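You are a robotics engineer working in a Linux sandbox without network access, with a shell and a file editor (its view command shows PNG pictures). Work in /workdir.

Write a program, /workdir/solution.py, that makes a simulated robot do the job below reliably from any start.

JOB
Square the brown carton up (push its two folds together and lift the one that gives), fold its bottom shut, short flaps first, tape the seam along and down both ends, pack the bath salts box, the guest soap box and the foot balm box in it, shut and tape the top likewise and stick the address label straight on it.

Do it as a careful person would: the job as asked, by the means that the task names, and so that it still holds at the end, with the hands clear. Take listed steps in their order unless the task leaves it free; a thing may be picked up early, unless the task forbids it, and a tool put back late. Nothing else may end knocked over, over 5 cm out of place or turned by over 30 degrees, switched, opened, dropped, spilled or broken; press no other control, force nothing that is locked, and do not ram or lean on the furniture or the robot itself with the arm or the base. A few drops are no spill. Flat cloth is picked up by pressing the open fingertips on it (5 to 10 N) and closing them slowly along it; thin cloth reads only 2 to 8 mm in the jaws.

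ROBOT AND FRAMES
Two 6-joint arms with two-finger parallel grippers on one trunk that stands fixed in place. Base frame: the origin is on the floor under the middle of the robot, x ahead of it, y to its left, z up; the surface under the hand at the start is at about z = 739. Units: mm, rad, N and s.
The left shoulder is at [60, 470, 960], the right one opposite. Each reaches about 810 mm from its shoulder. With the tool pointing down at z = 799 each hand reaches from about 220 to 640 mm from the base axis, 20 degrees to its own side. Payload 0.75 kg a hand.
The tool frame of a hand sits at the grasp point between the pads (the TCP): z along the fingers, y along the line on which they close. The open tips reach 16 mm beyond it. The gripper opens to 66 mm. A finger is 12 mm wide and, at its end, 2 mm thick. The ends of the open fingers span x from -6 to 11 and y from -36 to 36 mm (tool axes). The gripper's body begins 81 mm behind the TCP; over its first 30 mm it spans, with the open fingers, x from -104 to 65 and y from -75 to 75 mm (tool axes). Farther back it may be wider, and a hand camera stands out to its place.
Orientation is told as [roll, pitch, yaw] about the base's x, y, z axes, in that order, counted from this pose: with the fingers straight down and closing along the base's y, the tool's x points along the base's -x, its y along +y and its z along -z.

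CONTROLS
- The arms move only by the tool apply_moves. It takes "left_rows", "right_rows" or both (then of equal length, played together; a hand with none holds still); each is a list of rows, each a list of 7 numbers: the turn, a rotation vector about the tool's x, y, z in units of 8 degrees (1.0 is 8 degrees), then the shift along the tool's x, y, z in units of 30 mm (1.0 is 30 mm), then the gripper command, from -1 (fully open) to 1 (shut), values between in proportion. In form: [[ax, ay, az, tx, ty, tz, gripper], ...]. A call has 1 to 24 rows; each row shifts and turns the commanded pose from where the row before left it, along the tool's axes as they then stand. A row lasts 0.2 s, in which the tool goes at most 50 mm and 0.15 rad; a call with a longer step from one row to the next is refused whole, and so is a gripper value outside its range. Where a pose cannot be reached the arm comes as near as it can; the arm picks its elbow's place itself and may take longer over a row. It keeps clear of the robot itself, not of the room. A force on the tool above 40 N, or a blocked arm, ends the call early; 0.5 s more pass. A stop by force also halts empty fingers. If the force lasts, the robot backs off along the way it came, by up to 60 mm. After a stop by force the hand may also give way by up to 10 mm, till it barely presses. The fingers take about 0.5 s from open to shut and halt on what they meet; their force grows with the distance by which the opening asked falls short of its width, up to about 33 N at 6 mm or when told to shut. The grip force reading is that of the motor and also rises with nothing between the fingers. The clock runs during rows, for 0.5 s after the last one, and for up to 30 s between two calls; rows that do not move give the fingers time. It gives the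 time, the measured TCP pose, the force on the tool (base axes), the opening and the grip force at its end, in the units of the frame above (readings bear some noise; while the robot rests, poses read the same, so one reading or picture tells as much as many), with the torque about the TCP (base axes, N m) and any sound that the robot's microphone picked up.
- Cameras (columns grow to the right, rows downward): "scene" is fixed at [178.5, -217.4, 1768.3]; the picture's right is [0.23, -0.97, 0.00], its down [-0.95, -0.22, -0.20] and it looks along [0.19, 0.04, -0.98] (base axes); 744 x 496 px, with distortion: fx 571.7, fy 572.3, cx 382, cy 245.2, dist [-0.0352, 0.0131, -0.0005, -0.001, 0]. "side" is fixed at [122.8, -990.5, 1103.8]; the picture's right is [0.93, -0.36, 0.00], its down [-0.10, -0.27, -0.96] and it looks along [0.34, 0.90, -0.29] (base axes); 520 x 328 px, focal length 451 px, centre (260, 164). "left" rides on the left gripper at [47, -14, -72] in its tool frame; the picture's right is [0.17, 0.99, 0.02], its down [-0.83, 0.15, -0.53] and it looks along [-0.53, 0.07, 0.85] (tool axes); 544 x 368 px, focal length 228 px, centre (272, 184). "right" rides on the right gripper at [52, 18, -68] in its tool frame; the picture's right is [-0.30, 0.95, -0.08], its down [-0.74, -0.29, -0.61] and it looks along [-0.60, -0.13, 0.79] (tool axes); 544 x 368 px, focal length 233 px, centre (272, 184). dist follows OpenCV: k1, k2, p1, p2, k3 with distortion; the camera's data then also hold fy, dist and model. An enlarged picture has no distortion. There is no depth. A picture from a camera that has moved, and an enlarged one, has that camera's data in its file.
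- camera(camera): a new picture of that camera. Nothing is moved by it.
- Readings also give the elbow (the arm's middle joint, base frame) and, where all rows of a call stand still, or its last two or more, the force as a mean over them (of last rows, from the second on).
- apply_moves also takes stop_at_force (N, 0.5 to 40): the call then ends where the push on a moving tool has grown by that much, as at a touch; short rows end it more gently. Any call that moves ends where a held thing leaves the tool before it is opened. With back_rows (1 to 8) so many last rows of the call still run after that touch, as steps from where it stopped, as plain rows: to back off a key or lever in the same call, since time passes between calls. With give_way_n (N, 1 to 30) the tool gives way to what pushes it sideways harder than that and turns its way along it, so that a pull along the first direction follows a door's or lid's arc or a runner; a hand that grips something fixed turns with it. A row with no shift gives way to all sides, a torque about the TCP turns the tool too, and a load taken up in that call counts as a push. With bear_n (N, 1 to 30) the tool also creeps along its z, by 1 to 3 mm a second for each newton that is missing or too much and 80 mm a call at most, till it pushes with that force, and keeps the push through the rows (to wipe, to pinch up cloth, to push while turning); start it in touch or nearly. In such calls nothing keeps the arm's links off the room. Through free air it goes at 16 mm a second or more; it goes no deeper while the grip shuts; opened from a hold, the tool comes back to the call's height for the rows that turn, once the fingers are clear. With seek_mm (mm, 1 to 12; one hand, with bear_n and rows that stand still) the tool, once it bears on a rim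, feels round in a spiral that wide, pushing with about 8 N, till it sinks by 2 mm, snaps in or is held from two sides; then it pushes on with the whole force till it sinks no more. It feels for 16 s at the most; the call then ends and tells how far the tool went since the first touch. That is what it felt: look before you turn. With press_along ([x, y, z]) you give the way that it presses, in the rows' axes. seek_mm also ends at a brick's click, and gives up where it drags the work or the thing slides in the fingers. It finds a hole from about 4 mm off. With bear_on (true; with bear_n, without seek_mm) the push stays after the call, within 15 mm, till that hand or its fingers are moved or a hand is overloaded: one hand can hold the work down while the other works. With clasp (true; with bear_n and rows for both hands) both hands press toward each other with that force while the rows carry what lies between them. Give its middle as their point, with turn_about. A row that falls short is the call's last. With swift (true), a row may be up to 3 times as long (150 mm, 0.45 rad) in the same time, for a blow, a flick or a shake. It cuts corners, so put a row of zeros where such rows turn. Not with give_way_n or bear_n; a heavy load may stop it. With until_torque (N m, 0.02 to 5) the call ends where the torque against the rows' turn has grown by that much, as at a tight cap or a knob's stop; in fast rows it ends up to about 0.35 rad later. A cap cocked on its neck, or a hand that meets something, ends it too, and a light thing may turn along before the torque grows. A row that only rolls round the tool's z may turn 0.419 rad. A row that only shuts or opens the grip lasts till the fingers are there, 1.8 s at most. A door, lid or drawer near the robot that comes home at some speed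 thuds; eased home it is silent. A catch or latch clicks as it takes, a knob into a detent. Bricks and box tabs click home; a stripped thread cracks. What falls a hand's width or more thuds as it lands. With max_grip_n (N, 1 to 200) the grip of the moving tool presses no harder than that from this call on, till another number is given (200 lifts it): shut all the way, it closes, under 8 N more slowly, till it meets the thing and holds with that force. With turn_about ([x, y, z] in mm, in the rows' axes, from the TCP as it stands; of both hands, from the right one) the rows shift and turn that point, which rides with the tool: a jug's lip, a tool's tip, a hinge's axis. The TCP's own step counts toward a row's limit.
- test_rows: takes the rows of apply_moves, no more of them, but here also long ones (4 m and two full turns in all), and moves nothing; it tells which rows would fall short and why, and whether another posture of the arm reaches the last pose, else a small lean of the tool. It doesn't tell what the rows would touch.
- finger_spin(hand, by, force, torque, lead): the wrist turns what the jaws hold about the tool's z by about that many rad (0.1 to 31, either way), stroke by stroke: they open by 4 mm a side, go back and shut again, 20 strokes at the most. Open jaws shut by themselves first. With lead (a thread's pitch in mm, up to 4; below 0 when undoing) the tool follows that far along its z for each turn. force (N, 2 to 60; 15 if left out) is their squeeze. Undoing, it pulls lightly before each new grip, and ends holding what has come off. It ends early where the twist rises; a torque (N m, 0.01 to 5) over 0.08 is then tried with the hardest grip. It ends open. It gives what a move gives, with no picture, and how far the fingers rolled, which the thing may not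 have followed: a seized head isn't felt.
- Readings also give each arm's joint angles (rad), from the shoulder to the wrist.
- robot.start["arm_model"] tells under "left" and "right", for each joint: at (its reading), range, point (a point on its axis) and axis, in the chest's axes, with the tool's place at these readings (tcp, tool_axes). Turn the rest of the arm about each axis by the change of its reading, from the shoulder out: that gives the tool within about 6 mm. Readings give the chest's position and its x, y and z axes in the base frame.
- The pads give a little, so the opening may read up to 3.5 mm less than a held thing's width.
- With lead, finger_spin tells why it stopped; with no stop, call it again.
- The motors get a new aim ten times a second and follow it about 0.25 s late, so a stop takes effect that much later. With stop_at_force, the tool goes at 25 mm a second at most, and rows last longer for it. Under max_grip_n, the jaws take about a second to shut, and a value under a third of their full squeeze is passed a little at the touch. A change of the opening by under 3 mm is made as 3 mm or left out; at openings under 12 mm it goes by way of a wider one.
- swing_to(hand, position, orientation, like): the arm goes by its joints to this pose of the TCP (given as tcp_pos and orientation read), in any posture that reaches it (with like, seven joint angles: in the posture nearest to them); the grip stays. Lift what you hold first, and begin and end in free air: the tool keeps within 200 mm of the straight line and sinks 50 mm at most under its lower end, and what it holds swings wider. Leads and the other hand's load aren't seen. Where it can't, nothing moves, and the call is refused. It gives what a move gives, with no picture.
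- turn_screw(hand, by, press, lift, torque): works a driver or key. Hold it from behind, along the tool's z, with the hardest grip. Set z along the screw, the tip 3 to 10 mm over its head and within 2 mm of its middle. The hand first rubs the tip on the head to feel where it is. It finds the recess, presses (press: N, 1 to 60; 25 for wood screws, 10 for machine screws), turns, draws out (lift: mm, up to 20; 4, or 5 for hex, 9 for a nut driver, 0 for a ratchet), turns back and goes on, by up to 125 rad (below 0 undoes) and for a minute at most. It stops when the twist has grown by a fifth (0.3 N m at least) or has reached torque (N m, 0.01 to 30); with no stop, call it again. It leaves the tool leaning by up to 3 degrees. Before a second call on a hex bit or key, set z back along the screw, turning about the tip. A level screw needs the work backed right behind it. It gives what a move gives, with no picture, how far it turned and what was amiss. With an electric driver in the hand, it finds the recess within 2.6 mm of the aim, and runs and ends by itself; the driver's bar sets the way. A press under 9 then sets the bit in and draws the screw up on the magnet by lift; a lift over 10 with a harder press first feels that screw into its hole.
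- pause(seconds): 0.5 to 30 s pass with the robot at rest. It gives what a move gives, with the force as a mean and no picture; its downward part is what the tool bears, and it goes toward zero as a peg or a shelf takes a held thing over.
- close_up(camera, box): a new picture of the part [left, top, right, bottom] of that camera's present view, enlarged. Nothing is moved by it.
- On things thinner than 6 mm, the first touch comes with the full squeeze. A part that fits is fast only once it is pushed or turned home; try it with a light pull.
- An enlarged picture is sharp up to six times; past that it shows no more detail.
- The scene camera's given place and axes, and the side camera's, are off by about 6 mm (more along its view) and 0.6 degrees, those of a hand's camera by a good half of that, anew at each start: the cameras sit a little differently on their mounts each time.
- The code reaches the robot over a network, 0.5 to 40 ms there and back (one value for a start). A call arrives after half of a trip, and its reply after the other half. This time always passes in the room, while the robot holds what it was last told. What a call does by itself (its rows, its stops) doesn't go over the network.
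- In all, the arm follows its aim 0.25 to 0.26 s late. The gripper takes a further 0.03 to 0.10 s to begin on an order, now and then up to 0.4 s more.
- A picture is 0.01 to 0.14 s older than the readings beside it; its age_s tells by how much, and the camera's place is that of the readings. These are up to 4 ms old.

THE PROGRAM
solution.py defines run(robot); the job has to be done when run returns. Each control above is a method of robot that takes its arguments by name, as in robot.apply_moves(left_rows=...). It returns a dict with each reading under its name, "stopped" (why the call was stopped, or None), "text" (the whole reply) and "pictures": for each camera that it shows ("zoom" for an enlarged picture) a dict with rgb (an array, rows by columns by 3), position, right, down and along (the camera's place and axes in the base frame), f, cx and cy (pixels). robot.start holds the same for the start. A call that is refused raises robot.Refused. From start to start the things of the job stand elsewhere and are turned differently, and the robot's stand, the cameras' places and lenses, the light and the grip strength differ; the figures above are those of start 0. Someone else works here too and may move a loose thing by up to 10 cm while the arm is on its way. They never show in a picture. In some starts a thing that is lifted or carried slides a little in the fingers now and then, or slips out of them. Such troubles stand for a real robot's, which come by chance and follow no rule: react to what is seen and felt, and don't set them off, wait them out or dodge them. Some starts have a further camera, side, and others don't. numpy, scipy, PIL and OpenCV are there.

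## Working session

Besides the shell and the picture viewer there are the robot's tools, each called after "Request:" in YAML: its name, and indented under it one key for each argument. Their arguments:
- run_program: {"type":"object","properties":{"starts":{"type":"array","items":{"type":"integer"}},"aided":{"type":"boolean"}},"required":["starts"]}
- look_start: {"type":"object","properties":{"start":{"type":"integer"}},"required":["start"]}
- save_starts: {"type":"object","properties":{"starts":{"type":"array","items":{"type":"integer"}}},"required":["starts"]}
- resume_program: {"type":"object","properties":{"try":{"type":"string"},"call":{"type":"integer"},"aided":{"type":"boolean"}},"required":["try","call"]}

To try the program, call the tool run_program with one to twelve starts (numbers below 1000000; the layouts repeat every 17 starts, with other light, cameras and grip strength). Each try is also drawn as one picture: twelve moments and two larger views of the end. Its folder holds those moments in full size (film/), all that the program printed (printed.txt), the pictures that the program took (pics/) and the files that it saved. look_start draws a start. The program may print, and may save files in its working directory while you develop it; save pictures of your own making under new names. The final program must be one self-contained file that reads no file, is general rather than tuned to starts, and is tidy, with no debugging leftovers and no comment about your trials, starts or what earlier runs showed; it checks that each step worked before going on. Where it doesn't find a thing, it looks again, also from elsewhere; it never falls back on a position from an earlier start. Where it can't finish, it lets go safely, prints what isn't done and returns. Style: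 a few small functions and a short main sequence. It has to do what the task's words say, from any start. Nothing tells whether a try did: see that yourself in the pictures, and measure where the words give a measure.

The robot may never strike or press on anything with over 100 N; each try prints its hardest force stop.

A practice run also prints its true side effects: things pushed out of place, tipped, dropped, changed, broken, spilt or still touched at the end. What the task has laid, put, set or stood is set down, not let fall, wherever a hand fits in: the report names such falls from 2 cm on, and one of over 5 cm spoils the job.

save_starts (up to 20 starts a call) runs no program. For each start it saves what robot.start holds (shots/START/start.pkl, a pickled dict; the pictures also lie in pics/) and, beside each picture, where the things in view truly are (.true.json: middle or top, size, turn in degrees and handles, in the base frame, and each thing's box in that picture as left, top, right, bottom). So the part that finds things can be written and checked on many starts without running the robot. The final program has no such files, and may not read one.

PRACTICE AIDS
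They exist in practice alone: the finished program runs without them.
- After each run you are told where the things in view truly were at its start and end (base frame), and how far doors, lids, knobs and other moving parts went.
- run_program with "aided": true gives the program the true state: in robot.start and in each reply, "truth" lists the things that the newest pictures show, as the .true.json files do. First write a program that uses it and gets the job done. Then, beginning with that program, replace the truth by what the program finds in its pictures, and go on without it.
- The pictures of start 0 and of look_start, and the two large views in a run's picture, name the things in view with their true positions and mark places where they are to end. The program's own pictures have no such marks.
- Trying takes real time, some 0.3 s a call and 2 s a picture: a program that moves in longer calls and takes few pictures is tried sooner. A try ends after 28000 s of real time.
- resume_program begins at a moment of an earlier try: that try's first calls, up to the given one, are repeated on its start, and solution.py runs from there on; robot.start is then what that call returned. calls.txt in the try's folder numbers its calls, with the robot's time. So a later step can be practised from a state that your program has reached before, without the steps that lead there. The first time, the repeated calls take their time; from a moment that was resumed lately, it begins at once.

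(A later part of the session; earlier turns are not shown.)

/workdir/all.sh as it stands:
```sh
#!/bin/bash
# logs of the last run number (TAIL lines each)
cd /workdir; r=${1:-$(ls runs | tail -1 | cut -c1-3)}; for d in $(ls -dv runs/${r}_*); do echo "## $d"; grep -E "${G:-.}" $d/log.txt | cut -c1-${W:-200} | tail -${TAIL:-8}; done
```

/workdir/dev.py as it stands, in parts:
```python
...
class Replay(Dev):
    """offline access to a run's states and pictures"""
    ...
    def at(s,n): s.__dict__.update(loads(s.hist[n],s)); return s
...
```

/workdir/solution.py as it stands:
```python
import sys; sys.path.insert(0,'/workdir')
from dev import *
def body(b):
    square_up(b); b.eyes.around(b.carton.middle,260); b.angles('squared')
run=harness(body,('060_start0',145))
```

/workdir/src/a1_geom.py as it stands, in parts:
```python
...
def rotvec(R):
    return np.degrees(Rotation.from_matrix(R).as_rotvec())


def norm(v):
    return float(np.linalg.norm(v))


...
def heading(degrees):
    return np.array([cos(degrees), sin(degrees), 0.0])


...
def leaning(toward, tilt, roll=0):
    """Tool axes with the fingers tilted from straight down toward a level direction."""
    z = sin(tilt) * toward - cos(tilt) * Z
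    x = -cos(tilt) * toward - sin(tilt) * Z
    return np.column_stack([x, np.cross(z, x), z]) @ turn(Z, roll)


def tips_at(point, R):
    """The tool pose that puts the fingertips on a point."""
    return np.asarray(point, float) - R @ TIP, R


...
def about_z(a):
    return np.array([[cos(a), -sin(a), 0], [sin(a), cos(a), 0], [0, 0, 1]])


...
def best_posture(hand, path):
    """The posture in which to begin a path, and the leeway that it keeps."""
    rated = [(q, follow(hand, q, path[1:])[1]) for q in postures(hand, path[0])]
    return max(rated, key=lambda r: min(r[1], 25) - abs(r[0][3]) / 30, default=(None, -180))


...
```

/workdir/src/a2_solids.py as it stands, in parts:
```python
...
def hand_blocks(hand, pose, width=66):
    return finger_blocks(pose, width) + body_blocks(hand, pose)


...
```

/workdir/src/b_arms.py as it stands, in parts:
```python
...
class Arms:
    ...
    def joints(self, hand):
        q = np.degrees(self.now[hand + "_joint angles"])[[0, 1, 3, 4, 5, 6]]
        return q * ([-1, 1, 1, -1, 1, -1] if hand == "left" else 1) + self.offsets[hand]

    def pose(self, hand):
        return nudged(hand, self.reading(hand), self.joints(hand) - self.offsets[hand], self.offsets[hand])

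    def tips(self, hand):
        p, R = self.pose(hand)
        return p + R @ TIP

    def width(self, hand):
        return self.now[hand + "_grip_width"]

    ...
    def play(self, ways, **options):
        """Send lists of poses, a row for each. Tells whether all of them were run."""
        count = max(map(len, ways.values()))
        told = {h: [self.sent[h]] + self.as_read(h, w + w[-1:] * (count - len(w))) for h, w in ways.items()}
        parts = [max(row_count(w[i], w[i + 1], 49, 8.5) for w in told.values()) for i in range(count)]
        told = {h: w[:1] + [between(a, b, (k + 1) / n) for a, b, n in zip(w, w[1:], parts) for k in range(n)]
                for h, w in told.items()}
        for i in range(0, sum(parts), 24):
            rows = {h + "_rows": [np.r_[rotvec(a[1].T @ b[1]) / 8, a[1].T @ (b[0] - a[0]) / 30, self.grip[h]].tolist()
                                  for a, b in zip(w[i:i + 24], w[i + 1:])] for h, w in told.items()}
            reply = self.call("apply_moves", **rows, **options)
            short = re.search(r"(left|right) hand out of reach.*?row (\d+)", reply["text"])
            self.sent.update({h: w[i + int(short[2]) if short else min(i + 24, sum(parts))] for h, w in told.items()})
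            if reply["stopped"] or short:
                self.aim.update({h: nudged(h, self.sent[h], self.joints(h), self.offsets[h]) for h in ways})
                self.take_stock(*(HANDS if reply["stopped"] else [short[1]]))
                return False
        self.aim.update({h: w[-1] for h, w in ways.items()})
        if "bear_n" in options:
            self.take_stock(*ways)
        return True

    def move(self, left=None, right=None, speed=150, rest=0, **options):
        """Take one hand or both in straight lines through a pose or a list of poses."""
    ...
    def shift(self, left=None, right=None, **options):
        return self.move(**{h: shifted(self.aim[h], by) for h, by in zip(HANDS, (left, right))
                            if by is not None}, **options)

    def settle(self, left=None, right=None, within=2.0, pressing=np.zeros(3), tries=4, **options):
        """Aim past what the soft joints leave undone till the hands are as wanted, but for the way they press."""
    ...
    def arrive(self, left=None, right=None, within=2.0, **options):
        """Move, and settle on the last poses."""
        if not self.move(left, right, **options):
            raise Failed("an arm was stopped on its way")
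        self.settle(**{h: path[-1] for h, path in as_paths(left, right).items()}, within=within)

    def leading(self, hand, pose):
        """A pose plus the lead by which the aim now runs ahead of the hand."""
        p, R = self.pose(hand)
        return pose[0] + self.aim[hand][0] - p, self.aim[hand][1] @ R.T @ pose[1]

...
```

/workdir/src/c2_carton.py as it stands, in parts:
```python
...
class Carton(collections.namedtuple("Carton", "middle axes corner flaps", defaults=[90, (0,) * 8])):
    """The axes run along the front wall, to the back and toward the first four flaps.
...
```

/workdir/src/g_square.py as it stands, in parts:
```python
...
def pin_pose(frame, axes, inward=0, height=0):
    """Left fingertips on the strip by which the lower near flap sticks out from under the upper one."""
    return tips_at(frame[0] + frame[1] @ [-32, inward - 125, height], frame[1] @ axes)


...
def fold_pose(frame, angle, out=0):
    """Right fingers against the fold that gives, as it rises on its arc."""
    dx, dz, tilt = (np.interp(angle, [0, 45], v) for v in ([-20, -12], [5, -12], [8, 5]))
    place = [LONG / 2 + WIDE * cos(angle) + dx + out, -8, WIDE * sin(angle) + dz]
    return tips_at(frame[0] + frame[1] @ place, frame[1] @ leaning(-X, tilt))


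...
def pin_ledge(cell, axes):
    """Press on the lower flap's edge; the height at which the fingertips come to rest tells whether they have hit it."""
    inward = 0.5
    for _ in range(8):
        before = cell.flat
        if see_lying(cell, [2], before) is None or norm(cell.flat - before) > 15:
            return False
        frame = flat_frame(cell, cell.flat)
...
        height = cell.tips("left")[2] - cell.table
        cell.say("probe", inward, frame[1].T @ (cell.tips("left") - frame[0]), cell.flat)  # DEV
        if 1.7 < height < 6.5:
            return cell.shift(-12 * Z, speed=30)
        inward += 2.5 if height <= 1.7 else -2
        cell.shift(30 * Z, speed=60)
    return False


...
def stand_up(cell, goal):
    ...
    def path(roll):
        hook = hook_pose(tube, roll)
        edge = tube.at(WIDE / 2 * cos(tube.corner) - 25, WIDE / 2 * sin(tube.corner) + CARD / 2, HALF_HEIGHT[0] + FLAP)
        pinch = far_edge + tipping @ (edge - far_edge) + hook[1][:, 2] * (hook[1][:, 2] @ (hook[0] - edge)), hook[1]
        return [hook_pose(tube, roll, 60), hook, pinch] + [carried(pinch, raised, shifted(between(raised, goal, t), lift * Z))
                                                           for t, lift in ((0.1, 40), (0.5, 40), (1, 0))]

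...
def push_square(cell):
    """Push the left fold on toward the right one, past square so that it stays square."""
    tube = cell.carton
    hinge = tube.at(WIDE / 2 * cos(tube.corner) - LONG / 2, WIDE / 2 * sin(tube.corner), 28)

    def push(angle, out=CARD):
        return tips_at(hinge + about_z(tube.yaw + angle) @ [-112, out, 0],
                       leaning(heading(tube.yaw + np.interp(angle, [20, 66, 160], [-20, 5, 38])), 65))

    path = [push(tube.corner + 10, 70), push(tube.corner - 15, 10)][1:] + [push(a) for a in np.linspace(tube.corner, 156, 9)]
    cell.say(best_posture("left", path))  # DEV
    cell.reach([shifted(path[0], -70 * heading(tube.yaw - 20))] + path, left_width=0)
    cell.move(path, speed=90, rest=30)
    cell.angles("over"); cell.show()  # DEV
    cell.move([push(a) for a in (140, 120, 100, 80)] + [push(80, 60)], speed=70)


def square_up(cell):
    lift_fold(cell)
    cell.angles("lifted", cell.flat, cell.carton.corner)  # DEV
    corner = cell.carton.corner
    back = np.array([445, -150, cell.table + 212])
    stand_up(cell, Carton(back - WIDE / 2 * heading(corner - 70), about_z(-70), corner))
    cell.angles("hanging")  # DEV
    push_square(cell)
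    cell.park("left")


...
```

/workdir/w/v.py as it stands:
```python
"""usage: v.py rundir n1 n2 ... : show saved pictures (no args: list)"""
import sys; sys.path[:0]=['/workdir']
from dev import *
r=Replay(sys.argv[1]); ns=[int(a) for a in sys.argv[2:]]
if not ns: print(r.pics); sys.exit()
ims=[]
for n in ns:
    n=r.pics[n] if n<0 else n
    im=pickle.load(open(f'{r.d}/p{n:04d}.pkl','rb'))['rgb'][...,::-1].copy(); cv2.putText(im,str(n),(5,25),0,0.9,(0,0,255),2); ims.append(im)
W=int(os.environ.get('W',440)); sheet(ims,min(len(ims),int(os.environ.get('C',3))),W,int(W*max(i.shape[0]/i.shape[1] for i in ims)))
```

Request:
resume_program:
  try: "060_start0"
  call: 145
  aided: true

```text
start 0: the program ran to its end; ended at 501 s after 213 calls; force stops 0; side effects: gift carton back bottom is still touched; picture: runs/062_start0/film.png
truly, at the start (base frame, mm): brown carton middle [380.0, -240.0, 741.0], turned -55.0 degrees; bath salts box middle [356.0, 133.0, 757.0], turned 112.0 degrees; brown carton inside top [344.0, -265.0, 817.0], turned -55.0 degrees; guest soap box middle [286.0, -2.0, 753.0], turned -20.0 degrees; foot balm box middle [250.0, 121.0, 755.0], turned -87.0 degrees; address label middle [499.0, 56.0, 814.0], turned -52.0 degrees; brown carton back bottom flap middle [393.0, -413.0, 750.0], turned to 0.0 degrees (shut 90.0, open 0.0); label feeder middle [519.0, 72.0, 776.0], turned -52.0 degrees; brown carton back wall middle [466.0, -363.0, 750.0], turned to 178.0 degrees (shut 90.0, open 0.0); brown carton right bottom flap middle [416.0, -440.0, 743.0], turned to -0.0 degrees (shut 90.0, open 0.0); brown carton front bottom flap middle [307.0, -290.0, 741.0], turned to 0.0 degrees (shut 90.0, open 0.0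); brown carton left bottom flap middle [290.0, -259.0, 747.0], turned to 0.0 degrees (shut 90.0, open 0.0); brown carton left top flap middle [430.0, -162.0, 747.0], turned to 0.0 degrees (shut 90.0, open 0.0); brown carton left wall middle [360.0, -211.0, 747.0], turned to 2.0 degrees (shut 90.0, open 0.0); brown carton back top flap middle [539.0, -312.0, 750.0], turned to 0.0 degrees (shut 90.0, open 0.0); brown carton front top flap middle [453.0, -189.0, 741.0], turned to 0.0 degrees (shut 90.0, open 0.0)
truly, at the end (base frame, mm): brown carton middle [468.0, -76.0, 909.0], turned -79.0 degrees; bath salts box middle [356.0, 133.0, 757.0], turned 112.0 degrees; brown carton inside top [503.0, -28.0, 975.0], turned -79.0 degrees; guest soap box middle [379.0, 299.0, 753.0], turned 180.0 degrees; foot balm box middle [250.0, 121.0, 755.0], turned -87.0 degrees; address label middle [499.0, 56.0, 814.0], turned -52.0 degrees; brown carton back bottom flap middle [459.0, -161.0, 1061.0], turned to -20.5 degrees (shut 90.0, open 0.0); brown carton right bottom flap middle [451.0, -199.0, 1071.0], turned to 1.2 degrees (shut 90.0, open 0.0); brown carton back wall middle [499.0, -197.0, 992.0], turned to 178.0 degrees (shut 90.0, open 0.0); brown carton right wall middle [500.0, -230.0, 1008.0], turned to 2.0 degrees (shut 90.0, open 0.0); brown carton front bottom flap middle [416.0, -45.0, 974.0], turned to -0.0 degrees (shut 90.0, open 0.0); brown carton left bottom flap middle [418.0, -14.0, 956.0], turned to -1.2 degrees (shut 90.0, open 0.0); brown carton back top flap middle [551.0, -228.0, 927.0], turned to 0.0 degrees (shut 90.0, open 0.0); brown carton left wall middle [467.0, -44.0, 894.0], turned to 2.0 degrees (shut 90.0, open 0.0); brown carton right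 top flap middle [549.0, -259.0, 946.0], turned to 0.0 degrees (shut 90.0, open 0.0); brown carton front top flap middle [519.0, -107.0, 844.0], turned to -1.2 degrees (shut 90.0, open 0.0)
truly, parts that move: brown carton back bottom flap turns from 90 (shut) to 0 (open) degrees: 0 at the start, -20.5 to 0 on the way, -20.5 at the end; brown carton back wall turns from 90 (shut) to 0 (open) degrees: 178 at the start, 130.8 to 178 on the way, 178 at the end; brown carton right bottom flap turns from 90 (shut) to 0 (open) degrees: -0 at the start, -0 to 1.8 on the way, 1.2 at the end; brown carton front bottom flap turns from 90 (shut) to 0 (open) degrees: 0 at the start, 0 to 3.2 on the way, -0 at the end; brown carton left bottom flap turns from 90 (shut) to 0 (open) degrees: 0 at the start, -1.2 to 0.4 on the way, -1.2 at the end; brown carton left top flap turns from 90 (shut) to 0 (open) degrees: 0 at the start, 0 to 0 on the way, 0 at the end; brown carton left wall turns from 90 (shut) to 0 (open) degrees: 2 at the start, 2 to 49.2 on the way, 2 at the end; brown carton back top flap turns from 90 (shut) to 0 (open) degrees: 0 at the start, 0 to 0 on the way, 0 at the end
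```

```bash
cd /workdir && TAIL=50 W=230 ./all.sh
```

```text
## runs/062_start0
[180] dragged [ 450 -160 -100] [ 447.8 -163.2  -99.8] bw=178 lw=2 rw=2 | [[448.0, -161.0, 741.0], -100.0, 0]
[190] probe 0.5 [ -29.5 -122.1    9.9] [ 447.5 -163.1  -99.7]
[198] probe -1.5 [ -29.9 -123.2    8.2] [ 448.2 -164.2  -99.7]
[206] probe -3.5 [ -27.1 -126.3   12.7] [ 448.2 -164.2  -99.7]
[213] probe -5.5 [ -28.7 -131.3    1.6] [ 448.3 -164.2  -99.7]
[221] probe -3.0 [ -28.1 -124.3   14.5] [ 448.2 -164.2  -99.7]
[229] probe -5.0 [ -25.4 -126.8   19.2] [ 448.2 -164.2  -99.7]
[237] probe -7.0 [ -29.4 -128.6    9.5] [ 448.3 -164.2  -99.7]
[245] probe -9.0 [ -27.1 -130.7   16.6] [ 448.3 -164.2  -99.8]
[258] probe 0.5 [ -28.3 -121.6   10.5] [ 448.3 -164.2  -99.7]
[266] probe -1.5 [ -27.1 -122.6   16.4] [ 448.4 -164.4  -99.7]
[274] probe -3.5 [ -25.8 -127.    17.9] [ 448.7 -164.4  -99.8]
[282] probe -5.5 [ -28.8 -129.5    4. ] [ 448.8 -164.4  -99.8]
[286] held bw=178 lw=2 rw=2 | [[454.0, -141.0, 741.0], -101.0, 0]
[286] l tips [ 327.3 -116.   742.1] e [-1.2  1.4  2.1] F [-3.1, 6.8, 12.8] w 0.0
[286] r tips [ 403.5 -346.1  842.3] e [ -5.8  -3.6 -10.5] F [0.2, 0.0, -4.2] w 65.8
[300] probe 0.5 [ -27.  -122.4   13.3] [ 452.6 -143.3 -100.4]
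[308] probe -1.5 [ -25.2 -123.5   15.7] [ 452.6 -143.3 -100.4]
[316] probe -3.5 [ -30.9 -128.2    5.5] [ 452.6 -143.3 -100.4]
[320] held bw=178 lw=2 rw=2 | [[457.0, -120.0, 741.0], -101.0, 0]
[320] l tips [332.6 -90.4 741.9] e [-2.9  2.8  2.9] F [-7.9, 14.8, 17.6] w 0.0
[320] r tips [ 405.9 -323.7  840.7] e [ -5.6  -2.7 -12.2] F [-0.4, -0.4, -3.3] w 65.8
[334] probe 0.5 [ -30.2 -122.8    4.5] [ 456.2 -122.2 -101. ]
[341] held bw=131 lw=49 rw=49 | [[468.0, -118.0, 741.0], -98.0, 0]
[341] l tips [349.1 -72.4 745. ] e [5.2 1.4 9. ] F [-5.2, 8.8, 16.7] w 0.0
[341] r tips [ 421.2 -331.9  850.6] e [  7.7 -32.2  -2.3] F [-3.4, -16.0, 12.7] w 65.8
[346] lifted [ 461.  -112.8  -99.2] 16.0 bw=161 lw=19 rw=19 | [[462.0, -112.0, 741.0], -100.0, 0]
[351] hooked bw=161 lw=19 rw=19 | [[462.0, -112.0, 741.0], -100.0, 0]
[351] r tips [ 360.1 -218.2  777.4] e [-3.3 -5.3 -1.7] F [-2.2, -3.0, 2.3] w 65.8
[354] pinched 2.3 bbf=-4 bw=160 ftf=2 lw=20 rw=20 | [[504.0, -116.0, 821.0], -98.0, 40]
[358] STOP ['stopped in row 1 (right hand): the arm was blocked; the commanded pose is now the measured one']
[358] hanging bbf=-20 bw=178 lw=2 rw=2 | [[468.0, -76.0, 909.0], -79.0, 64]
[358] (array([-34. ,  13.9, 109. ,  96. , -49.1, -67.1]), -2.8304051114134907)
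[358] Traceback (most recent call last):
  File "/workdir/dev.py", line 62, in run
    try: body(b)
         ~~~~^^^
  File "solution.py", line 4, in body
    square_up(b); b.eyes.around(b.carton.middle,260); b.angles('squared')
    ~~~~~~~~~^^^
  File "/workdir/src/g_square.py", line 201, in square_up
    push_square(cell)
    ~~~~~~~~~~~^^^^^^
  File "/workdir/src/g_square.py", line 188, in push_square
    cell.reach([shifted(path[0], -70 * heading(tube.yaw - 20))] + path, left_width=0)
    ~~~~~~~~~~^^^^^^^^^^^^^^^^^^^^^^^^^^^^^^^^^^^^^^^^^^^^^^^^^^^^^^^^^^^^^^^^^^^^^^^
  File "/workdir/src/b_arms.py", line 129, in reach
    raise Failed("a place is out of reach")
dev.Failed: a place is out of reach
[358] END t 501.1 real 252.0
```

```bash
cd /workdir && cat > w/h.py <<'E'
"""usage: h.py rundir from to [hand]"""
import sys; sys.path[:0]=['/workdir']
from dev import *
np.set_printoptions(precision=0)
r=Replay(sys.argv[1])
for n in range(int(sys.argv[2]),int(sys.argv[3])+1):
    if n not in r.hist or n in r.pics: continue
    r.at(n)
    for h in HANDS:
        if len(sys.argv)<5 or h[0]==sys.argv[4]: print(n,h[0],r.tips(h).round().astype(int),'e',(r.pose(h)[0]-r.aim[h][0]).round().astype(int),round(norm(rotvec(r.pose(h)[1].T@r.aim[h][1]))),'F',np.round(r.now[h+'_force']).astype(int),'q',r.joints(h).round().astype(int),'w',r.width(h))
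E
python3 w/h.py 062_start0 347 358 r
```

```text
347 r [ 337 -219  897] e [-3 -8 -2] 1 F [-1 -2  1] q [ 65   5 127 -59  52  25] w 65.8
348 r [ 320 -214  820] e [-1 -3  0] 0 F [0 1 2] q [ 69  17 131 -70  47  45] w 65.8
349 r [ 319 -214  817] e [-2 -7 -2] 1 F [-1 -3  2] q [ 69  18 131 -70  47  45] w 65.8
350 r [ 321 -209  820] e [-1 -5 -2] 1 F [ 0 -1  1] q [ 69  18 130 -70  47  45] w 65.8
351 r [ 360 -218  777] e [-3 -5 -2] 1 F [-2 -3  2] q [ 62  27 128 -82  42  52] w 65.8
352 r [ 443 -238  910] e [ -4  -4 -16] 2 F [ 0  1 -5] q [ 48  10 116 -58  44   7] w 66.1
353 r [ 447 -233  926] e [ -4  -3 -16] 2 F [ 1  0 -4] q [ 48   9 115 -58  44   6] w 66.1
354 r [ 448 -234  928] e [ -3  -4 -14] 2 F [ 0 -1  1] q [ 48   9 115 -58  45   6] w 2.3
355 r [ 464 -160 1043] e [ 25 -31   3] 9 F [ -4 -12   5] q [ 39  36  37  -3 107 -63] w 4.1
356 r [ 461 -153 1046] e [ 37 -44   8] 12 F [ -3 -16  10] q [ 39  36  35  -1 108 -69] w 5.5
357 r [ 456 -147 1048] e [ 49 -57  15] 13 F [ -3 -20  18] q [ 40  36  35   0 108 -69] w 5.8
358 r [ 451 -138 1058] e [0 0 0] 0 F [-4 -6 -3] q [ 41  36  34  -1 108 -68] w 3.5
```

```bash
cd /workdir && ls runs/062_start0/film | head -30 | tr '\n' ' '; python3 -c "
from PIL import Image
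im=Image.open('/workdir/runs/062_start0/film.png'); print(im.size)"
```

```text
00_226s.png 01_239s.png 02_266s.png 03_281s.png 04_296s.png 05_329s.png 06_347s.png 07_386s.png 08_407s.png 09_429s.png 10_481s.png 11_501s.png (1280, 1000)
```

View /workdir/runs/062_start0/film/11_501s.png

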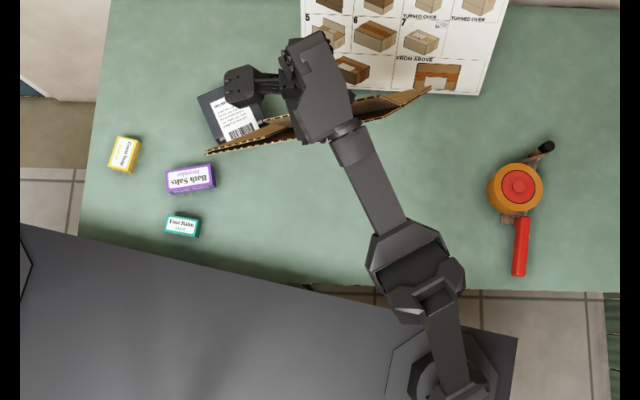

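```bash
cd /workdir && python3 - <<'E'
s=open('src/g_square.py').read()
s=s.replace('''        cell.arrive(pin_pose(frame, axes, inward, 18), within=1.2, rest=1)
        cell.move([cell.leading("left", pin_pose(frame, axes, inward, h)) for h in (0, -5)], speed=30, rest=1)
''','''        cell.move([pin_pose(frame, axes, inward, h) for h in (45, 14)], rest=1)
        cell.settle(pin_pose(frame, axes, inward), within=1.2, pressing=Z)
        cell.shift(-28 * Z, speed=30, rest=1)
''').replace('''            return cell.shift(-12 * Z, speed=30)''','''            return True''').replace("cell.shift(30 * Z, speed=60)","cell.shift(45 * Z, speed=60)").replace("if 1.7 < height < 6.5","if 2.2 < height < 6.5").replace("height <= 1.7","height <= 2.2")
s=s.replace("([-20, -12], [5, -12], [8, 5])","([-20, -4], [5, -9], [8, 5])")
s=s.replace("((0.1, 40), (0.5, 40), (1, 0))","((0, 105), (0.5, 65), (1, 0))").replace("cell.table + 212","cell.table + 222")
open('src/g_square.py','w').write(s)
E
python3 - <<'E'
import sys; sys.path[:0]=['/workdir','/workdir/w']
from plan1 import *
for yaw in(-70,-55):
  for tilt,hs in (65,[-20,5,38]),(50,[-10,5,25]),(80,[-10,5,30]),(80,[-5,10,25]),(30,[0,10,25]):
    corner=20; back=np.array([445,-150,962.]); tube=Carton(back - WIDE / 2 * heading(corner +yaw), about_z(yaw), corner)
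    hinge = tube.at(WIDE / 2 * cos(tube.corner) - LONG / 2, WIDE / 2 * sin(tube.corner), 28)
    def push(angle, out=CARD):
        return tips_at(hinge + about_z(tube.yaw + angle) @ [-112, out, 0],leaning(heading(tube.yaw + np.interp(angle, [20, 66, 160], hs)), tilt))
    P=[push(a) for a in np.linspace(10,156,6)]
    Rh=[hand_blocks('right',tips_at(back-25*heading(yaw)+70*Z,leaning(heading(yaw),0,r)),0) for r in(0,180)]
    print(yaw,tilt,best_posture('left',P)[1],[round(best_posture('left',[p])[0][4]) for p in P],[round(gap(hand_blocks('left',push(140),0),r)) for r in Rh],[round(gap(hand_blocks('left',push(20),0),r)) for r in Rh])
E
```

```text
-70 65 -4.516332855141556 [47, -27, -7, -16, 28, 40] [30, 26] [142, 117]
-70 50 5.912219749071269 [34, 22, 18, 25, 35, 45] [-9, -13] [136, 84]
-70 80 17.759114888020655 [-50, -40, -33, -31, -30, -31] [55, 55] [134, 132]
-70 80 13.925606348327094 [-46, -38, -34, -32, -29, -26] [53, 53] [134, 132]Traceback (most recent call last):
  File "<stdin>", line 11, in <module>
TypeError: 'NoneType' object is not subscriptable
```

```bash
cd /workdir && sed -i 's/\[-20, 5, 38\])), 65))/[-10, 5, 30])), 80))/; s/path = \[push(tube.corner + 10, 70), push(tube.corner - 15, 10)\]\[1:\]/path = [push(0, 10)]/; s/-70 \* heading(tube.yaw - 20))\] + path/-70 * heading(tube.yaw - 10))] + path/' src/g_square.py && sed -i "s/('060_start0',145)/('062_start0',180)/" solution.py
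```

```text
(no output)
```

Request:
resume_program:
  try: "062_start0"
  call: 180
  aided: true

```text
start 0: the program ran to its end; ended at 347 s after 33 calls; force stops 0; side effects: gift carton back bottom is still touched; picture: runs/063_start0/film.png
truly, at the start (base frame, mm): brown carton middle [380.0, -240.0, 741.0], turned -55.0 degrees; bath salts box middle [356.0, 133.0, 757.0], turned 112.0 degrees; brown carton inside top [344.0, -265.0, 817.0], turned -55.0 degrees; guest soap box middle [286.0, -2.0, 753.0], turned -20.0 degrees; foot balm box middle [250.0, 121.0, 755.0], turned -87.0 degrees; address label middle [499.0, 56.0, 814.0], turned -52.0 degrees; brown carton back bottom flap middle [393.0, -413.0, 750.0], turned to 0.0 degrees (shut 90.0, open 0.0); label feeder middle [519.0, 72.0, 776.0], turned -52.0 degrees; brown carton back wall middle [466.0, -363.0, 750.0], turned to 178.0 degrees (shut 90.0, open 0.0); brown carton right bottom flap middle [416.0, -440.0, 743.0], turned to -0.0 degrees (shut 90.0, open 0.0); brown carton front bottom flap middle [307.0, -290.0, 741.0], turned to 0.0 degrees (shut 90.0, open 0.0); brown carton left bottom flap middle [290.0, -259.0, 747.0], turned to 0.0 degrees (shut 90.0, open 0.0); brown carton left top flap middle [430.0, -162.0, 747.0], turned to 0.0 degrees (shut 90.0, open 0.0); brown carton left wall middle [360.0, -211.0, 747.0], turned to 2.0 degrees (shut 90.0, open 0.0); brown carton back top flap middle [539.0, -312.0, 750.0], turned to 0.0 degrees (shut 90.0, open 0.0); brown carton front top flap middle [453.0, -189.0, 741.0], turned to 0.0 degrees (shut 90.0, open 0.0)
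truly, at the end (base frame, mm): brown carton middle [309.0, -197.0, 941.0], turned -70.0 degrees; bath salts box middle [356.0, 133.0, 757.0], turned 112.0 degrees; brown carton inside top [377.0, -172.0, 991.0], turned -70.0 degrees; guest soap box middle [379.0, 299.0, 753.0], turned 180.0 degrees; foot balm box middle [250.0, 121.0, 755.0], turned -87.0 degrees; address label middle [499.0, 56.0, 814.0], turned -52.0 degrees; brown carton back bottom flap middle [449.0, -144.0, 1040.0], turned to -3.8 degrees (shut 90.0, open 0.0); brown carton back wall middle [452.0, -143.0, 952.0], turned to 89.7 degrees (shut 90.0, open 0.0); brown carton left bottom flap middle [336.0, -67.0, 1031.0], turned to 0.2 degrees (shut 90.0, open 0.0); brown carton right bottom flap middle [413.0, -277.0, 1031.0], turned to 0.1 degrees (shut 90.0, open 0.0); brown carton front bottom flap middle [303.0, -199.0, 1029.0], turned to -0.1 degrees (shut 90.0, open 0.0); brown carton left wall middle [342.0, -65.0, 946.0], turned to 90.3 degrees (shut 90.0, open 0.0); brown carton right wall middle [419.0, -275.0, 946.0], turned to 90.3 degrees (shut 90.0, open 0.0); brown carton back top flap middle [458.0, -141.0, 863.0], turned to -0.0 degrees (shut 90.0, open 0.0); brown carton left top flap middle [348.0, -63.0, 861.0], turned to -0.2 degrees (shut 90.0, open 0.0); brown carton right top flap middle [425.0, -273.0, 862.0], turned to 0.0 degrees (shut 90.0, open 0.0)
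truly, parts that move: brown carton back bottom flap turns from 90 (shut) to 0 (open) degrees: 0 at the start, -4.5 to 0 on the way, -3.8 at the end; brown carton back wall turns from 90 (shut) to 0 (open) degrees: 178 at the start, 45 to 178 on the way, 89.7 at the end; brown carton right bottom flap turns from 90 (shut) to 0 (open) degrees: -0 at the start, -0 to 0.1 on the way, 0.1 at the end; brown carton front bottom flap turns from 90 (shut) to 0 (open) degrees: 0 at the start, -0.1 to 0.5 on the way, -0.1 at the end; brown carton left bottom flap turns from 90 (shut) to 0 (open) degrees: 0 at the start, 0 to 0.2 on the way, 0.2 at the end; brown carton left top flap turns from 90 (shut) to 0 (open) degrees: 0 at the start, -0.2 to 0 on the way, -0.2 at the end; brown carton left wall turns from 90 (shut) to 0 (open) degrees: 2 at the start, 2 to 135 on the way, 90.3 at the end; brown carton back top flap turns from 90 (shut) to 0 (open) degrees: 0 at the start, 0 to 0 on the way, -0 at the end
```

```bash
cd /workdir && TAIL=50 W=230 ./all.sh
```

```text
## runs/063_start0
[187] probe 0.5 [ -22.7 -118.1    4.5] [ 447.9 -163.2  -99.8]
[190] held bw=130 lw=50 rw=50 | [[457.0, -168.0, 741.0], -98.0, 0]
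[190] l tips [ 337.6 -120.3  745. ] e [ 5.2 -4.9 18.2] F [-3.5, 10.4, 20.9] w 0.0
[190] r tips [ 409.6 -377.8  852.6] e [  2.1 -28.4  -3.3] F [-5.0, -13.6, 10.5] w 66.1
[195] lifted [ 450.6 -157.3  -98.3] 16.1 bw=161 lw=19 rw=19 | [[451.0, -157.0, 741.0], -99.0, 0]
[200] hooked bw=161 lw=19 rw=19 | [[451.0, -157.0, 741.0], -99.0, 0]
[200] r tips [ 354.  -261.7  779.3] e [-1.9 -3.4 -1.8] F [-2.0, -2.2, 3.0] w 65.8
[203] pinched 2.6 bbf=-4 bw=160 ftf=2 lw=20 rw=20 | [[493.0, -161.0, 821.0], -97.0, 39]
[205] hanging bw=151 lw=29 rw=29 | [[332.0, -44.0, 954.0], -70.0, 89]
[205] (array([-35.2,  13.4, 120.3,  62.7, -51.3, -40.7]), 17.700514019238227)
[210] over bw=45 lw=135 rw=135 | [[411.0, -301.0, 949.0], -66.0, 88]
[210] l tips [ 374.4 -165.4  973.5] e [-21.1  -7.1 -16.5] F [-6.9, 9.9, 0.8] w 0.0
[210] r tips [ 453.1 -143.4 1051.2] e [ 15.5 -18.5  -8.1] F [-2.0, -9.3, -3.1] w 3.2
[213] squared bbf=-4 bw=90 lw=90 rw=90 | [[309.0, -197.0, 941.0], -70.0, 86]
[213] END t 346.9 real 88.3
```

```bash
cd /workdir && sed -i 's/cell.shift(-28 \* Z, speed=30, rest=1)/cell.shift(-23 * Z, speed=30, rest=1)/; s/(\[-20, -4\], \[5, -9\]/([-20, 3], [5, -9]/' src/g_square.py
for r in 041 042 043; do echo "#### $r"; tail -n +4 runs/${r}_start8/solution.py; cut -c1-170 runs/${r}_start8/log.txt | tail -24; done
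```

```text
#### 041
def over(b,amax):
    C,ex,n,up,th=tcarton(b); ex=heading(bearing(ex)); n=np.cross(Z,ex)
    def fl(s,a,out=3):
        r=np.interp(a,[45,90,120],[50,42,28])
        i=s*ex; p=C-108*i+46.7*Z+r*(cos(a)*Z+sin(a)*i)+out*(sin(a)*Z-cos(a)*i)
        return tips_at(p,leaning(i,np.interp(a,[45,120],[20,8 if s>0 else 0]),-90*s))
    A=list(range(45,amax+1,15))
    L=[fl(1,45,25)]+[fl(1,a) for a in A]; R=[fl(-1,45,25)]+[fl(-1,a) for a in A]
    b.reach([shifted(L[0],50*Z)]+L,[shifted(R[0],50*Z)]+R,height=1070,left_width=0,right_width=0); b.move(L[0],R[0]); b.settle(L[0],R[0])
    b.move(L[1:4],R[1:4]); b.move(right=R[4:]); b.angles('R'); b.move(left=L[4:]); b.shift(right=-10*Z); b.call('pause',seconds=5); b.shift(0*Z); b.angles('over',amax); b.show(); b.move(left=L[3]); b.move(L[0],R[0]); b.shift(50*Z-15*ex,50*Z+15*ex); b.angles('rel')
def longs(b):
    C,ex,n,up,th=tcarton(b); ex=heading(bearing(ex)); n=np.cross(Z,ex)
    def fl(s,a,out=3):
        r=np.interp(a,[45,90],[62,48])
        i=s*n; p=C-75*i+50.5*Z+r*(cos(a)*Z+sin(a)*i)+out*(sin(a)*Z-cos(a)*i)
        if s>0: return tips_at(p,leaning(i,40,0))
        return tips_at(p-10*ex,leaning(heading(-92),45,0))
    A=list(range(0,106,15))
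    L=[fl(-1,0,22)]+[fl(-1,a,-25*cos(min(a,90))) for a in A]; R=[fl(1,0,22)]+[fl(1,a) for a in A]
    b.reach(L,R,height=1070,right_width=66); b.settle(L[0],R[0])
    for k in range(2,9):
        assert b.move(L[k],R[k],speed=80); b.angles('cmd',A[k-1])
        if k==3 and b.truth['front bottom flap']['now']+b.truth['back bottom flap']['now']<30:
            b.show(); b.move(L[0],R[0]); b.shift(40*Z,40*Z); return False
    b.show(); b.zoom('scene',C+60*Z,200)
    return True
def body(b):
    ex=heading(-52)
    for k in range(9):
        b.shift(right=-3*Z+2*ex); b.angles('deeper')
        if b.truth['right bottom flap']['now']>146: break
    b.show(); b.call('pause',seconds=6)
    b.shift(22*Z+10*ex,22*Z-10*ex); b.shift(25*Z,30*Z); b.angles('rel')
    b.shift(40*Z-30*ex,80*Z+10*ex); b.angles('later')
    if not longs(b):
        over(b,180); longs(b)
run=harness(body,('038_start8',97))
[98] deeper bbf=-2 bw=93 fbf=-2 lbf=154 lw=87 rbf=122 rw=87 | [[355.0, -125.0, 866.0], -52.0, 90]
[99] deeper bbf=-2 bw=93 fbf=-2 lbf=154 lw=87 rbf=127 rw=87 | [[355.0, -125.0, 866.0], -52.0, 90]
[100] deeper bbf=-2 bw=93 fbf=-2 lbf=154 lw=87 rbf=133 rw=87 | [[355.0, -125.0, 866.0], -52.0, 90]
[101] deeper bbf=-2 bw=93 fbf=-2 lbf=154 lw=87 rbf=137 rw=87 | [[355.0, -125.0, 866.0], -52.0, 90]
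[102] deeper bbf=-2 bw=93 fbf=-2 lbf=154 lw=87 rbf=143 rw=87 | [[355.0, -125.0, 866.0], -52.0, 90]
[103] deeper bbf=-2 bw=93 fbf=-2 lbf=154 lw=87 rbf=147 rw=87 | [[355.0, -125.0, 866.0], -52.0, 90]
[103] l tips [358.8  -1.4 885.9] e [ 3.2 -1.1 -4.1] F [7.4, -11.8, 3.9] w 0.0
[103] r tips [ 468.  -145.2  877.4] e [-6.   9.6  5.4] F [0.3, 2.4, 4.4] w 0.0
[106] rel bbf=-2 bw=93 lbf=93 lw=87 rbf=99 rw=87 | [[363.0, -144.0, 866.0], -52.0, 90]
[107] later bbf=-2 bw=93 lbf=93 lw=87 rbf=95 rw=87 | [[363.0, -144.0, 866.0], -52.0, 90]
[111] cmd 15 bbf=8 btf=2 bw=93 fbf=13 lbf=93 lw=87 rbf=94 rw=87 | [[366.0, -152.0, 866.0], -49.0, 90]
[112] cmd 30 bbf=10 btf=4 bw=93 fbf=26 lbf=93 lw=87 rbf=94 rw=87 | [[368.0, -150.0, 866.0], -49.0, 90]
[113] cmd 45 bbf=11 btf=3 bw=93 fbf=45 ftf=2 lbf=93 lw=87 rbf=92 rw=87 | [[367.0, -151.0, 866.0], -49.0, 90]
[114] cmd 60 bbf=10 btf=3 bw=93 fbf=64 ftf=3 lbf=93 lw=87 rbf=92 rw=87 | [[367.0, -151.0, 866.0], -49.0, 90]
[115] cmd 75 bbf=11 bw=93 fbf=79 ftf=6 lbf=93 lw=87 rbf=92 rw=87 | [[363.0, -155.0, 865.0], -49.0, 90]
[116] cmd 90 bbf=11 btf=-2 bw=93 fbf=90 ftf=8 lbf=93 lw=87 rbf=92 rw=87 | [[361.0, -156.0, 865.0], -49.0, 90]
[117] cmd 105 bbf=11 btf=-2 bw=93 fbf=90 ftf=8 lbf=93 lw=87 rbf=92 rw=87 | [[361.0, -156.0, 865.0], -49.0, 90]
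[117] l tips [479.7 -52.4 923.7] e [36.6 22.  19.4] F [6.0, 7.0, 14.5] w 0.0
[117] r tips [ 404.8 -110.8  928.7] e [ 0.7  5.6 21.2] F [-5.5, -4.1, 17.9] w 65.9
[118] END t 181.0 real 31.1
#### 042
def body(b):
    C,ex,n,up,th=tcarton(b); ex=heading(bearing(ex)); n=np.cross(Z,ex); RL=leaning(heading(-92),45,0)
    def fl(a,out=3):
        i=-n; p=C-75*i+50.5*Z+60*(cos(a)*Z+sin(a)*i)+out*(sin(a)*Z-cos(a)*i)
        return tips_at(p-25*ex,RL)
    b.move(left=shifted(b.pose('left'),25*n),right=shifted(b.aim['right'],50*ex-8*n-8*Z)); b.move(left=fl(0,20)); b.settle(left=fl(0,20)); b.angles()
    for a in (0,12,24,36,48,60,72,84,92):
        assert b.track(left=fl(a)); b.angles(a,hgap(b,b.pose('left'),b.pose('right'))); b.show('left')
    b.call('pause',seconds=5)
    b.grip['left']=-1.; b.move(left=tips_at(C+54*Z-25*ex-30*Z,RL),rest=3); b.angles(); b.show()
    p=b.tips('left'); b.shift(left=-n*((p-C)@n)); b.shift(right=60*Z-60*n+30*ex); b.angles(); b.show('left')
    b.zoom('scene',C+60*Z,200); b.say(b.truth.keys())
run=harness(body,('041_start8',117))
[124] l tips [466.3 -36.7 974.6] e [  5.3   1.9 -19. ] F [6.6, -5.9, -0.6] w 0.0
[125] 12 82 bbf=5 bw=88 fbf=90 ftf=5 lbf=93 lw=92 rbf=94 rw=92 | [[380.0, -175.0, 865.0], -48.0, 90]
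[125] l tips [464.5 -39.4 975.5] e [ 14.6   9.2 -18.5] F [11.9, -7.8, -1.0] w 0.0
[126] 24 76 bbf=11 bw=88 fbf=90 ftf=5 lbf=93 lw=92 rbf=94 rw=92 | [[379.0, -175.0, 865.0], -48.0, 90]
[126] l tips [459.3 -45.  975. ] e [ 27.7  18.9 -15.3] F [9.7, -1.7, 1.0] w 0.0
[127] 36 61 bbf=25 bw=88 fbf=90 ftf=6 lbf=93 lw=92 rbf=94 rw=92 | [[379.0, -175.0, 865.0], -48.0, 90]
[127] l tips [448.4 -55.6 970.2] e [ 38.4  25.4 -11.2] F [6.3, 3.1, 1.4] w 0.0
[128] 48 43 bbf=42 btf=-2 bw=88 fbf=90 ftf=6 lbf=93 lw=92 rbf=94 rw=92 | [[379.0, -176.0, 865.0], -48.0, 90]
[128] l tips [433.1 -67.8 967.5] e [41.4 26.1 -1.9] F [1.8, 8.4, 1.7] w 0.0
[129] 60 13 bbf=60 bw=88 fbf=90 ftf=6 lbf=93 lw=92 rbf=94 rw=92 | [[379.0, -176.0, 865.0], -48.0, 90]
[129] l tips [406.9 -88.3 955.9] e [24.5 11.6  5.4] F [1.4, 1.5, 5.2] w 0.0
[130] 72 -6 bbf=44 bw=88 fbf=90 ftf=6 lbf=93 lw=92 rbf=94 rw=92 | [[379.0, -175.0, 865.0], -48.0, 90]
[130] l tips [ 378.4 -103.9  948.2] e [-15.9 -14.9  16.3] F [1.0, -8.1, 10.4] w 0.0
[131] 84 6 bbf=61 bw=88 fbf=90 ftf=-3 lbf=93 lw=92 rbf=94 rw=92 | [[388.0, -167.0, 866.0], -48.0, 90]
[131] l tips [ 380.8 -102.2  930.6] e [-51.5 -37.7  21.8] F [-7.6, -6.2, 12.0] w 0.0
[132] 92 15 bbf=67 bw=88 fbf=90 ftf=-10 lbf=93 lw=92 rbf=94 rw=92 | [[405.0, -157.0, 864.0], -51.0, 91]
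[132] l tips [403.6 -94.9 921.6] e [-64.2 -52.6  26.6] F [-16.2, -0.7, 14.3] w 0.0
[134] bbf=68 bw=88 fbf=90 ftf=-8 lbf=93 lw=92 rbf=91 rtf=2 rw=92 | [[413.0, -152.0, 865.0], -64.0, 91]
[134] l tips [405.8 -98.5 918.9] e [ 0.2 -8.4 29.1] F [-0.8, -0.2, 15.6] w 65.3
[134] r tips [ 441.3 -151.3  927.3] e [10.1  8.  27.4] F [3.6, 4.1, 17.7] w 65.9
[136] bbf=68 btf=15 bw=88 fbf=90 ftf=-4 lbf=93 lw=92 rbf=91 rw=92 | [[408.0, -154.0, 865.0], -65.0, 91]
[136] l tips [ 400.8 -102.   919.4] e [ -8.9 -15.5  29.6] F [1.5, -5.1, 15.8] w 65.9
[137] dict_keys(['brown carton', 'bath salts box', 'inside', 'guest soap box', 'foot balm box', 'address label', 'front bottom flap', 'left bottom flap', 'back bottom fla
[137] END t 203.3 real 29.0
#### 043
def body(b):
    C,ex,n,up,th=tcarton(b); ex=heading(bearing(ex)); n=np.cross(Z,ex); RL=leaning(heading(-92),45,0); F=np.array([ex,n,Z])
    def rep(t): b.angles(t,F@(b.tips('left')-C),F@(b.tips('right')-C),F@b.now['left_force'])
    b.move(left=tips_at(C+60*Z-25*ex+5*n,RL),speed=60); rep(1)
    b.move(left=tips_at(C+25*Z-25*ex+14*n,RL),speed=60); rep(2)
    b.call('pause',seconds=5); b.zoom('scene',C+60*Z,200)
    for k in range(3):
        y=(b.tips('left')-C)@n
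        b.grip['left']=max(-1,1-(k+1)*1.); b.shift(left=-n*np.clip(y,-14,14),rest=2); rep('open')
    b.shift(right=60*Z-60*n+30*ex); rep('free')
    b.zoom('scene',C+60*Z,200); b.say(b.truth['red tape gun'])
run=harness(body,('042_start8',128))
[129] 1 [-24.6   7.4  63.2] [  2.1 -14.8  62.2] [-10.6   0.4   3.8] bbf=85 btf=-2 bw=88 fbf=90 ftf=6 lbf=93 lw=92 rbf=94 rw=92 | [[379.0, -176.0, 865.0], -48.0, 90]
[130] 2 [-15.6  11.7  56.9] [  2.1 -14.8  62.2] [ 3.4 -0.8 16.1] bbf=90 btf=-2 bw=88 fbf=90 ftf=6 lbf=93 lw=92 rbf=94 rw=92 | [[379.0, -176.0, 865.0], -48.0, 90]
[133] open [-14.6  11.3  56.2] [  2.2 -14.8  62. ] [ 2.5  1.9 15.2] bbf=90 btf=-2 bw=88 fbf=90 ftf=6 lbf=93 lw=92 rbf=94 rw=92 | [[379.0, -176.0, 865.0], -48.0, 90]
[134] open [-11.8  24.3  56.2] [  2.1 -15.1  62. ] [-3.8  5.9 18. ] bbf=90 btf=-2 bw=88 fbf=90 ftf=6 lbf=93 lw=92 rbf=94 rw=92 | [[379.0, -176.0, 865.0], -48.0, 90]
[135] open [-11.5  24.5  55.9] [  2.4 -15.2  61.9] [-15.9   8.9  18.2] bbf=90 btf=-2 bw=88 fbf=90 ftf=6 lbf=93 lw=92 rbf=94 rw=92 | [[379.0, -176.0, 865.0], -48.0, 90]
[136] free [-13.3  -5.2  54.7] [ 56.1 -87.8  88.7] [-3.8  3.5 15.1] bbf=90 btf=-5 bw=88 fbf=90 ftf=19 lbf=93 lw=92 rbf=93 rw=92 | [[363.0, -198.0, 862.0], -47.0, 89]
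[137] {'name': 'red tape gun', 'centre': [737.0, -369.0, 768.0], 'size': [307.0, 125.0, 58.0], 'yaw': -11.0, 'tilt': 0, 'foot_top_z': [739.0, 797.0], 'handles': [[642.0, 
[137] END t 203.3 real 20.9
```

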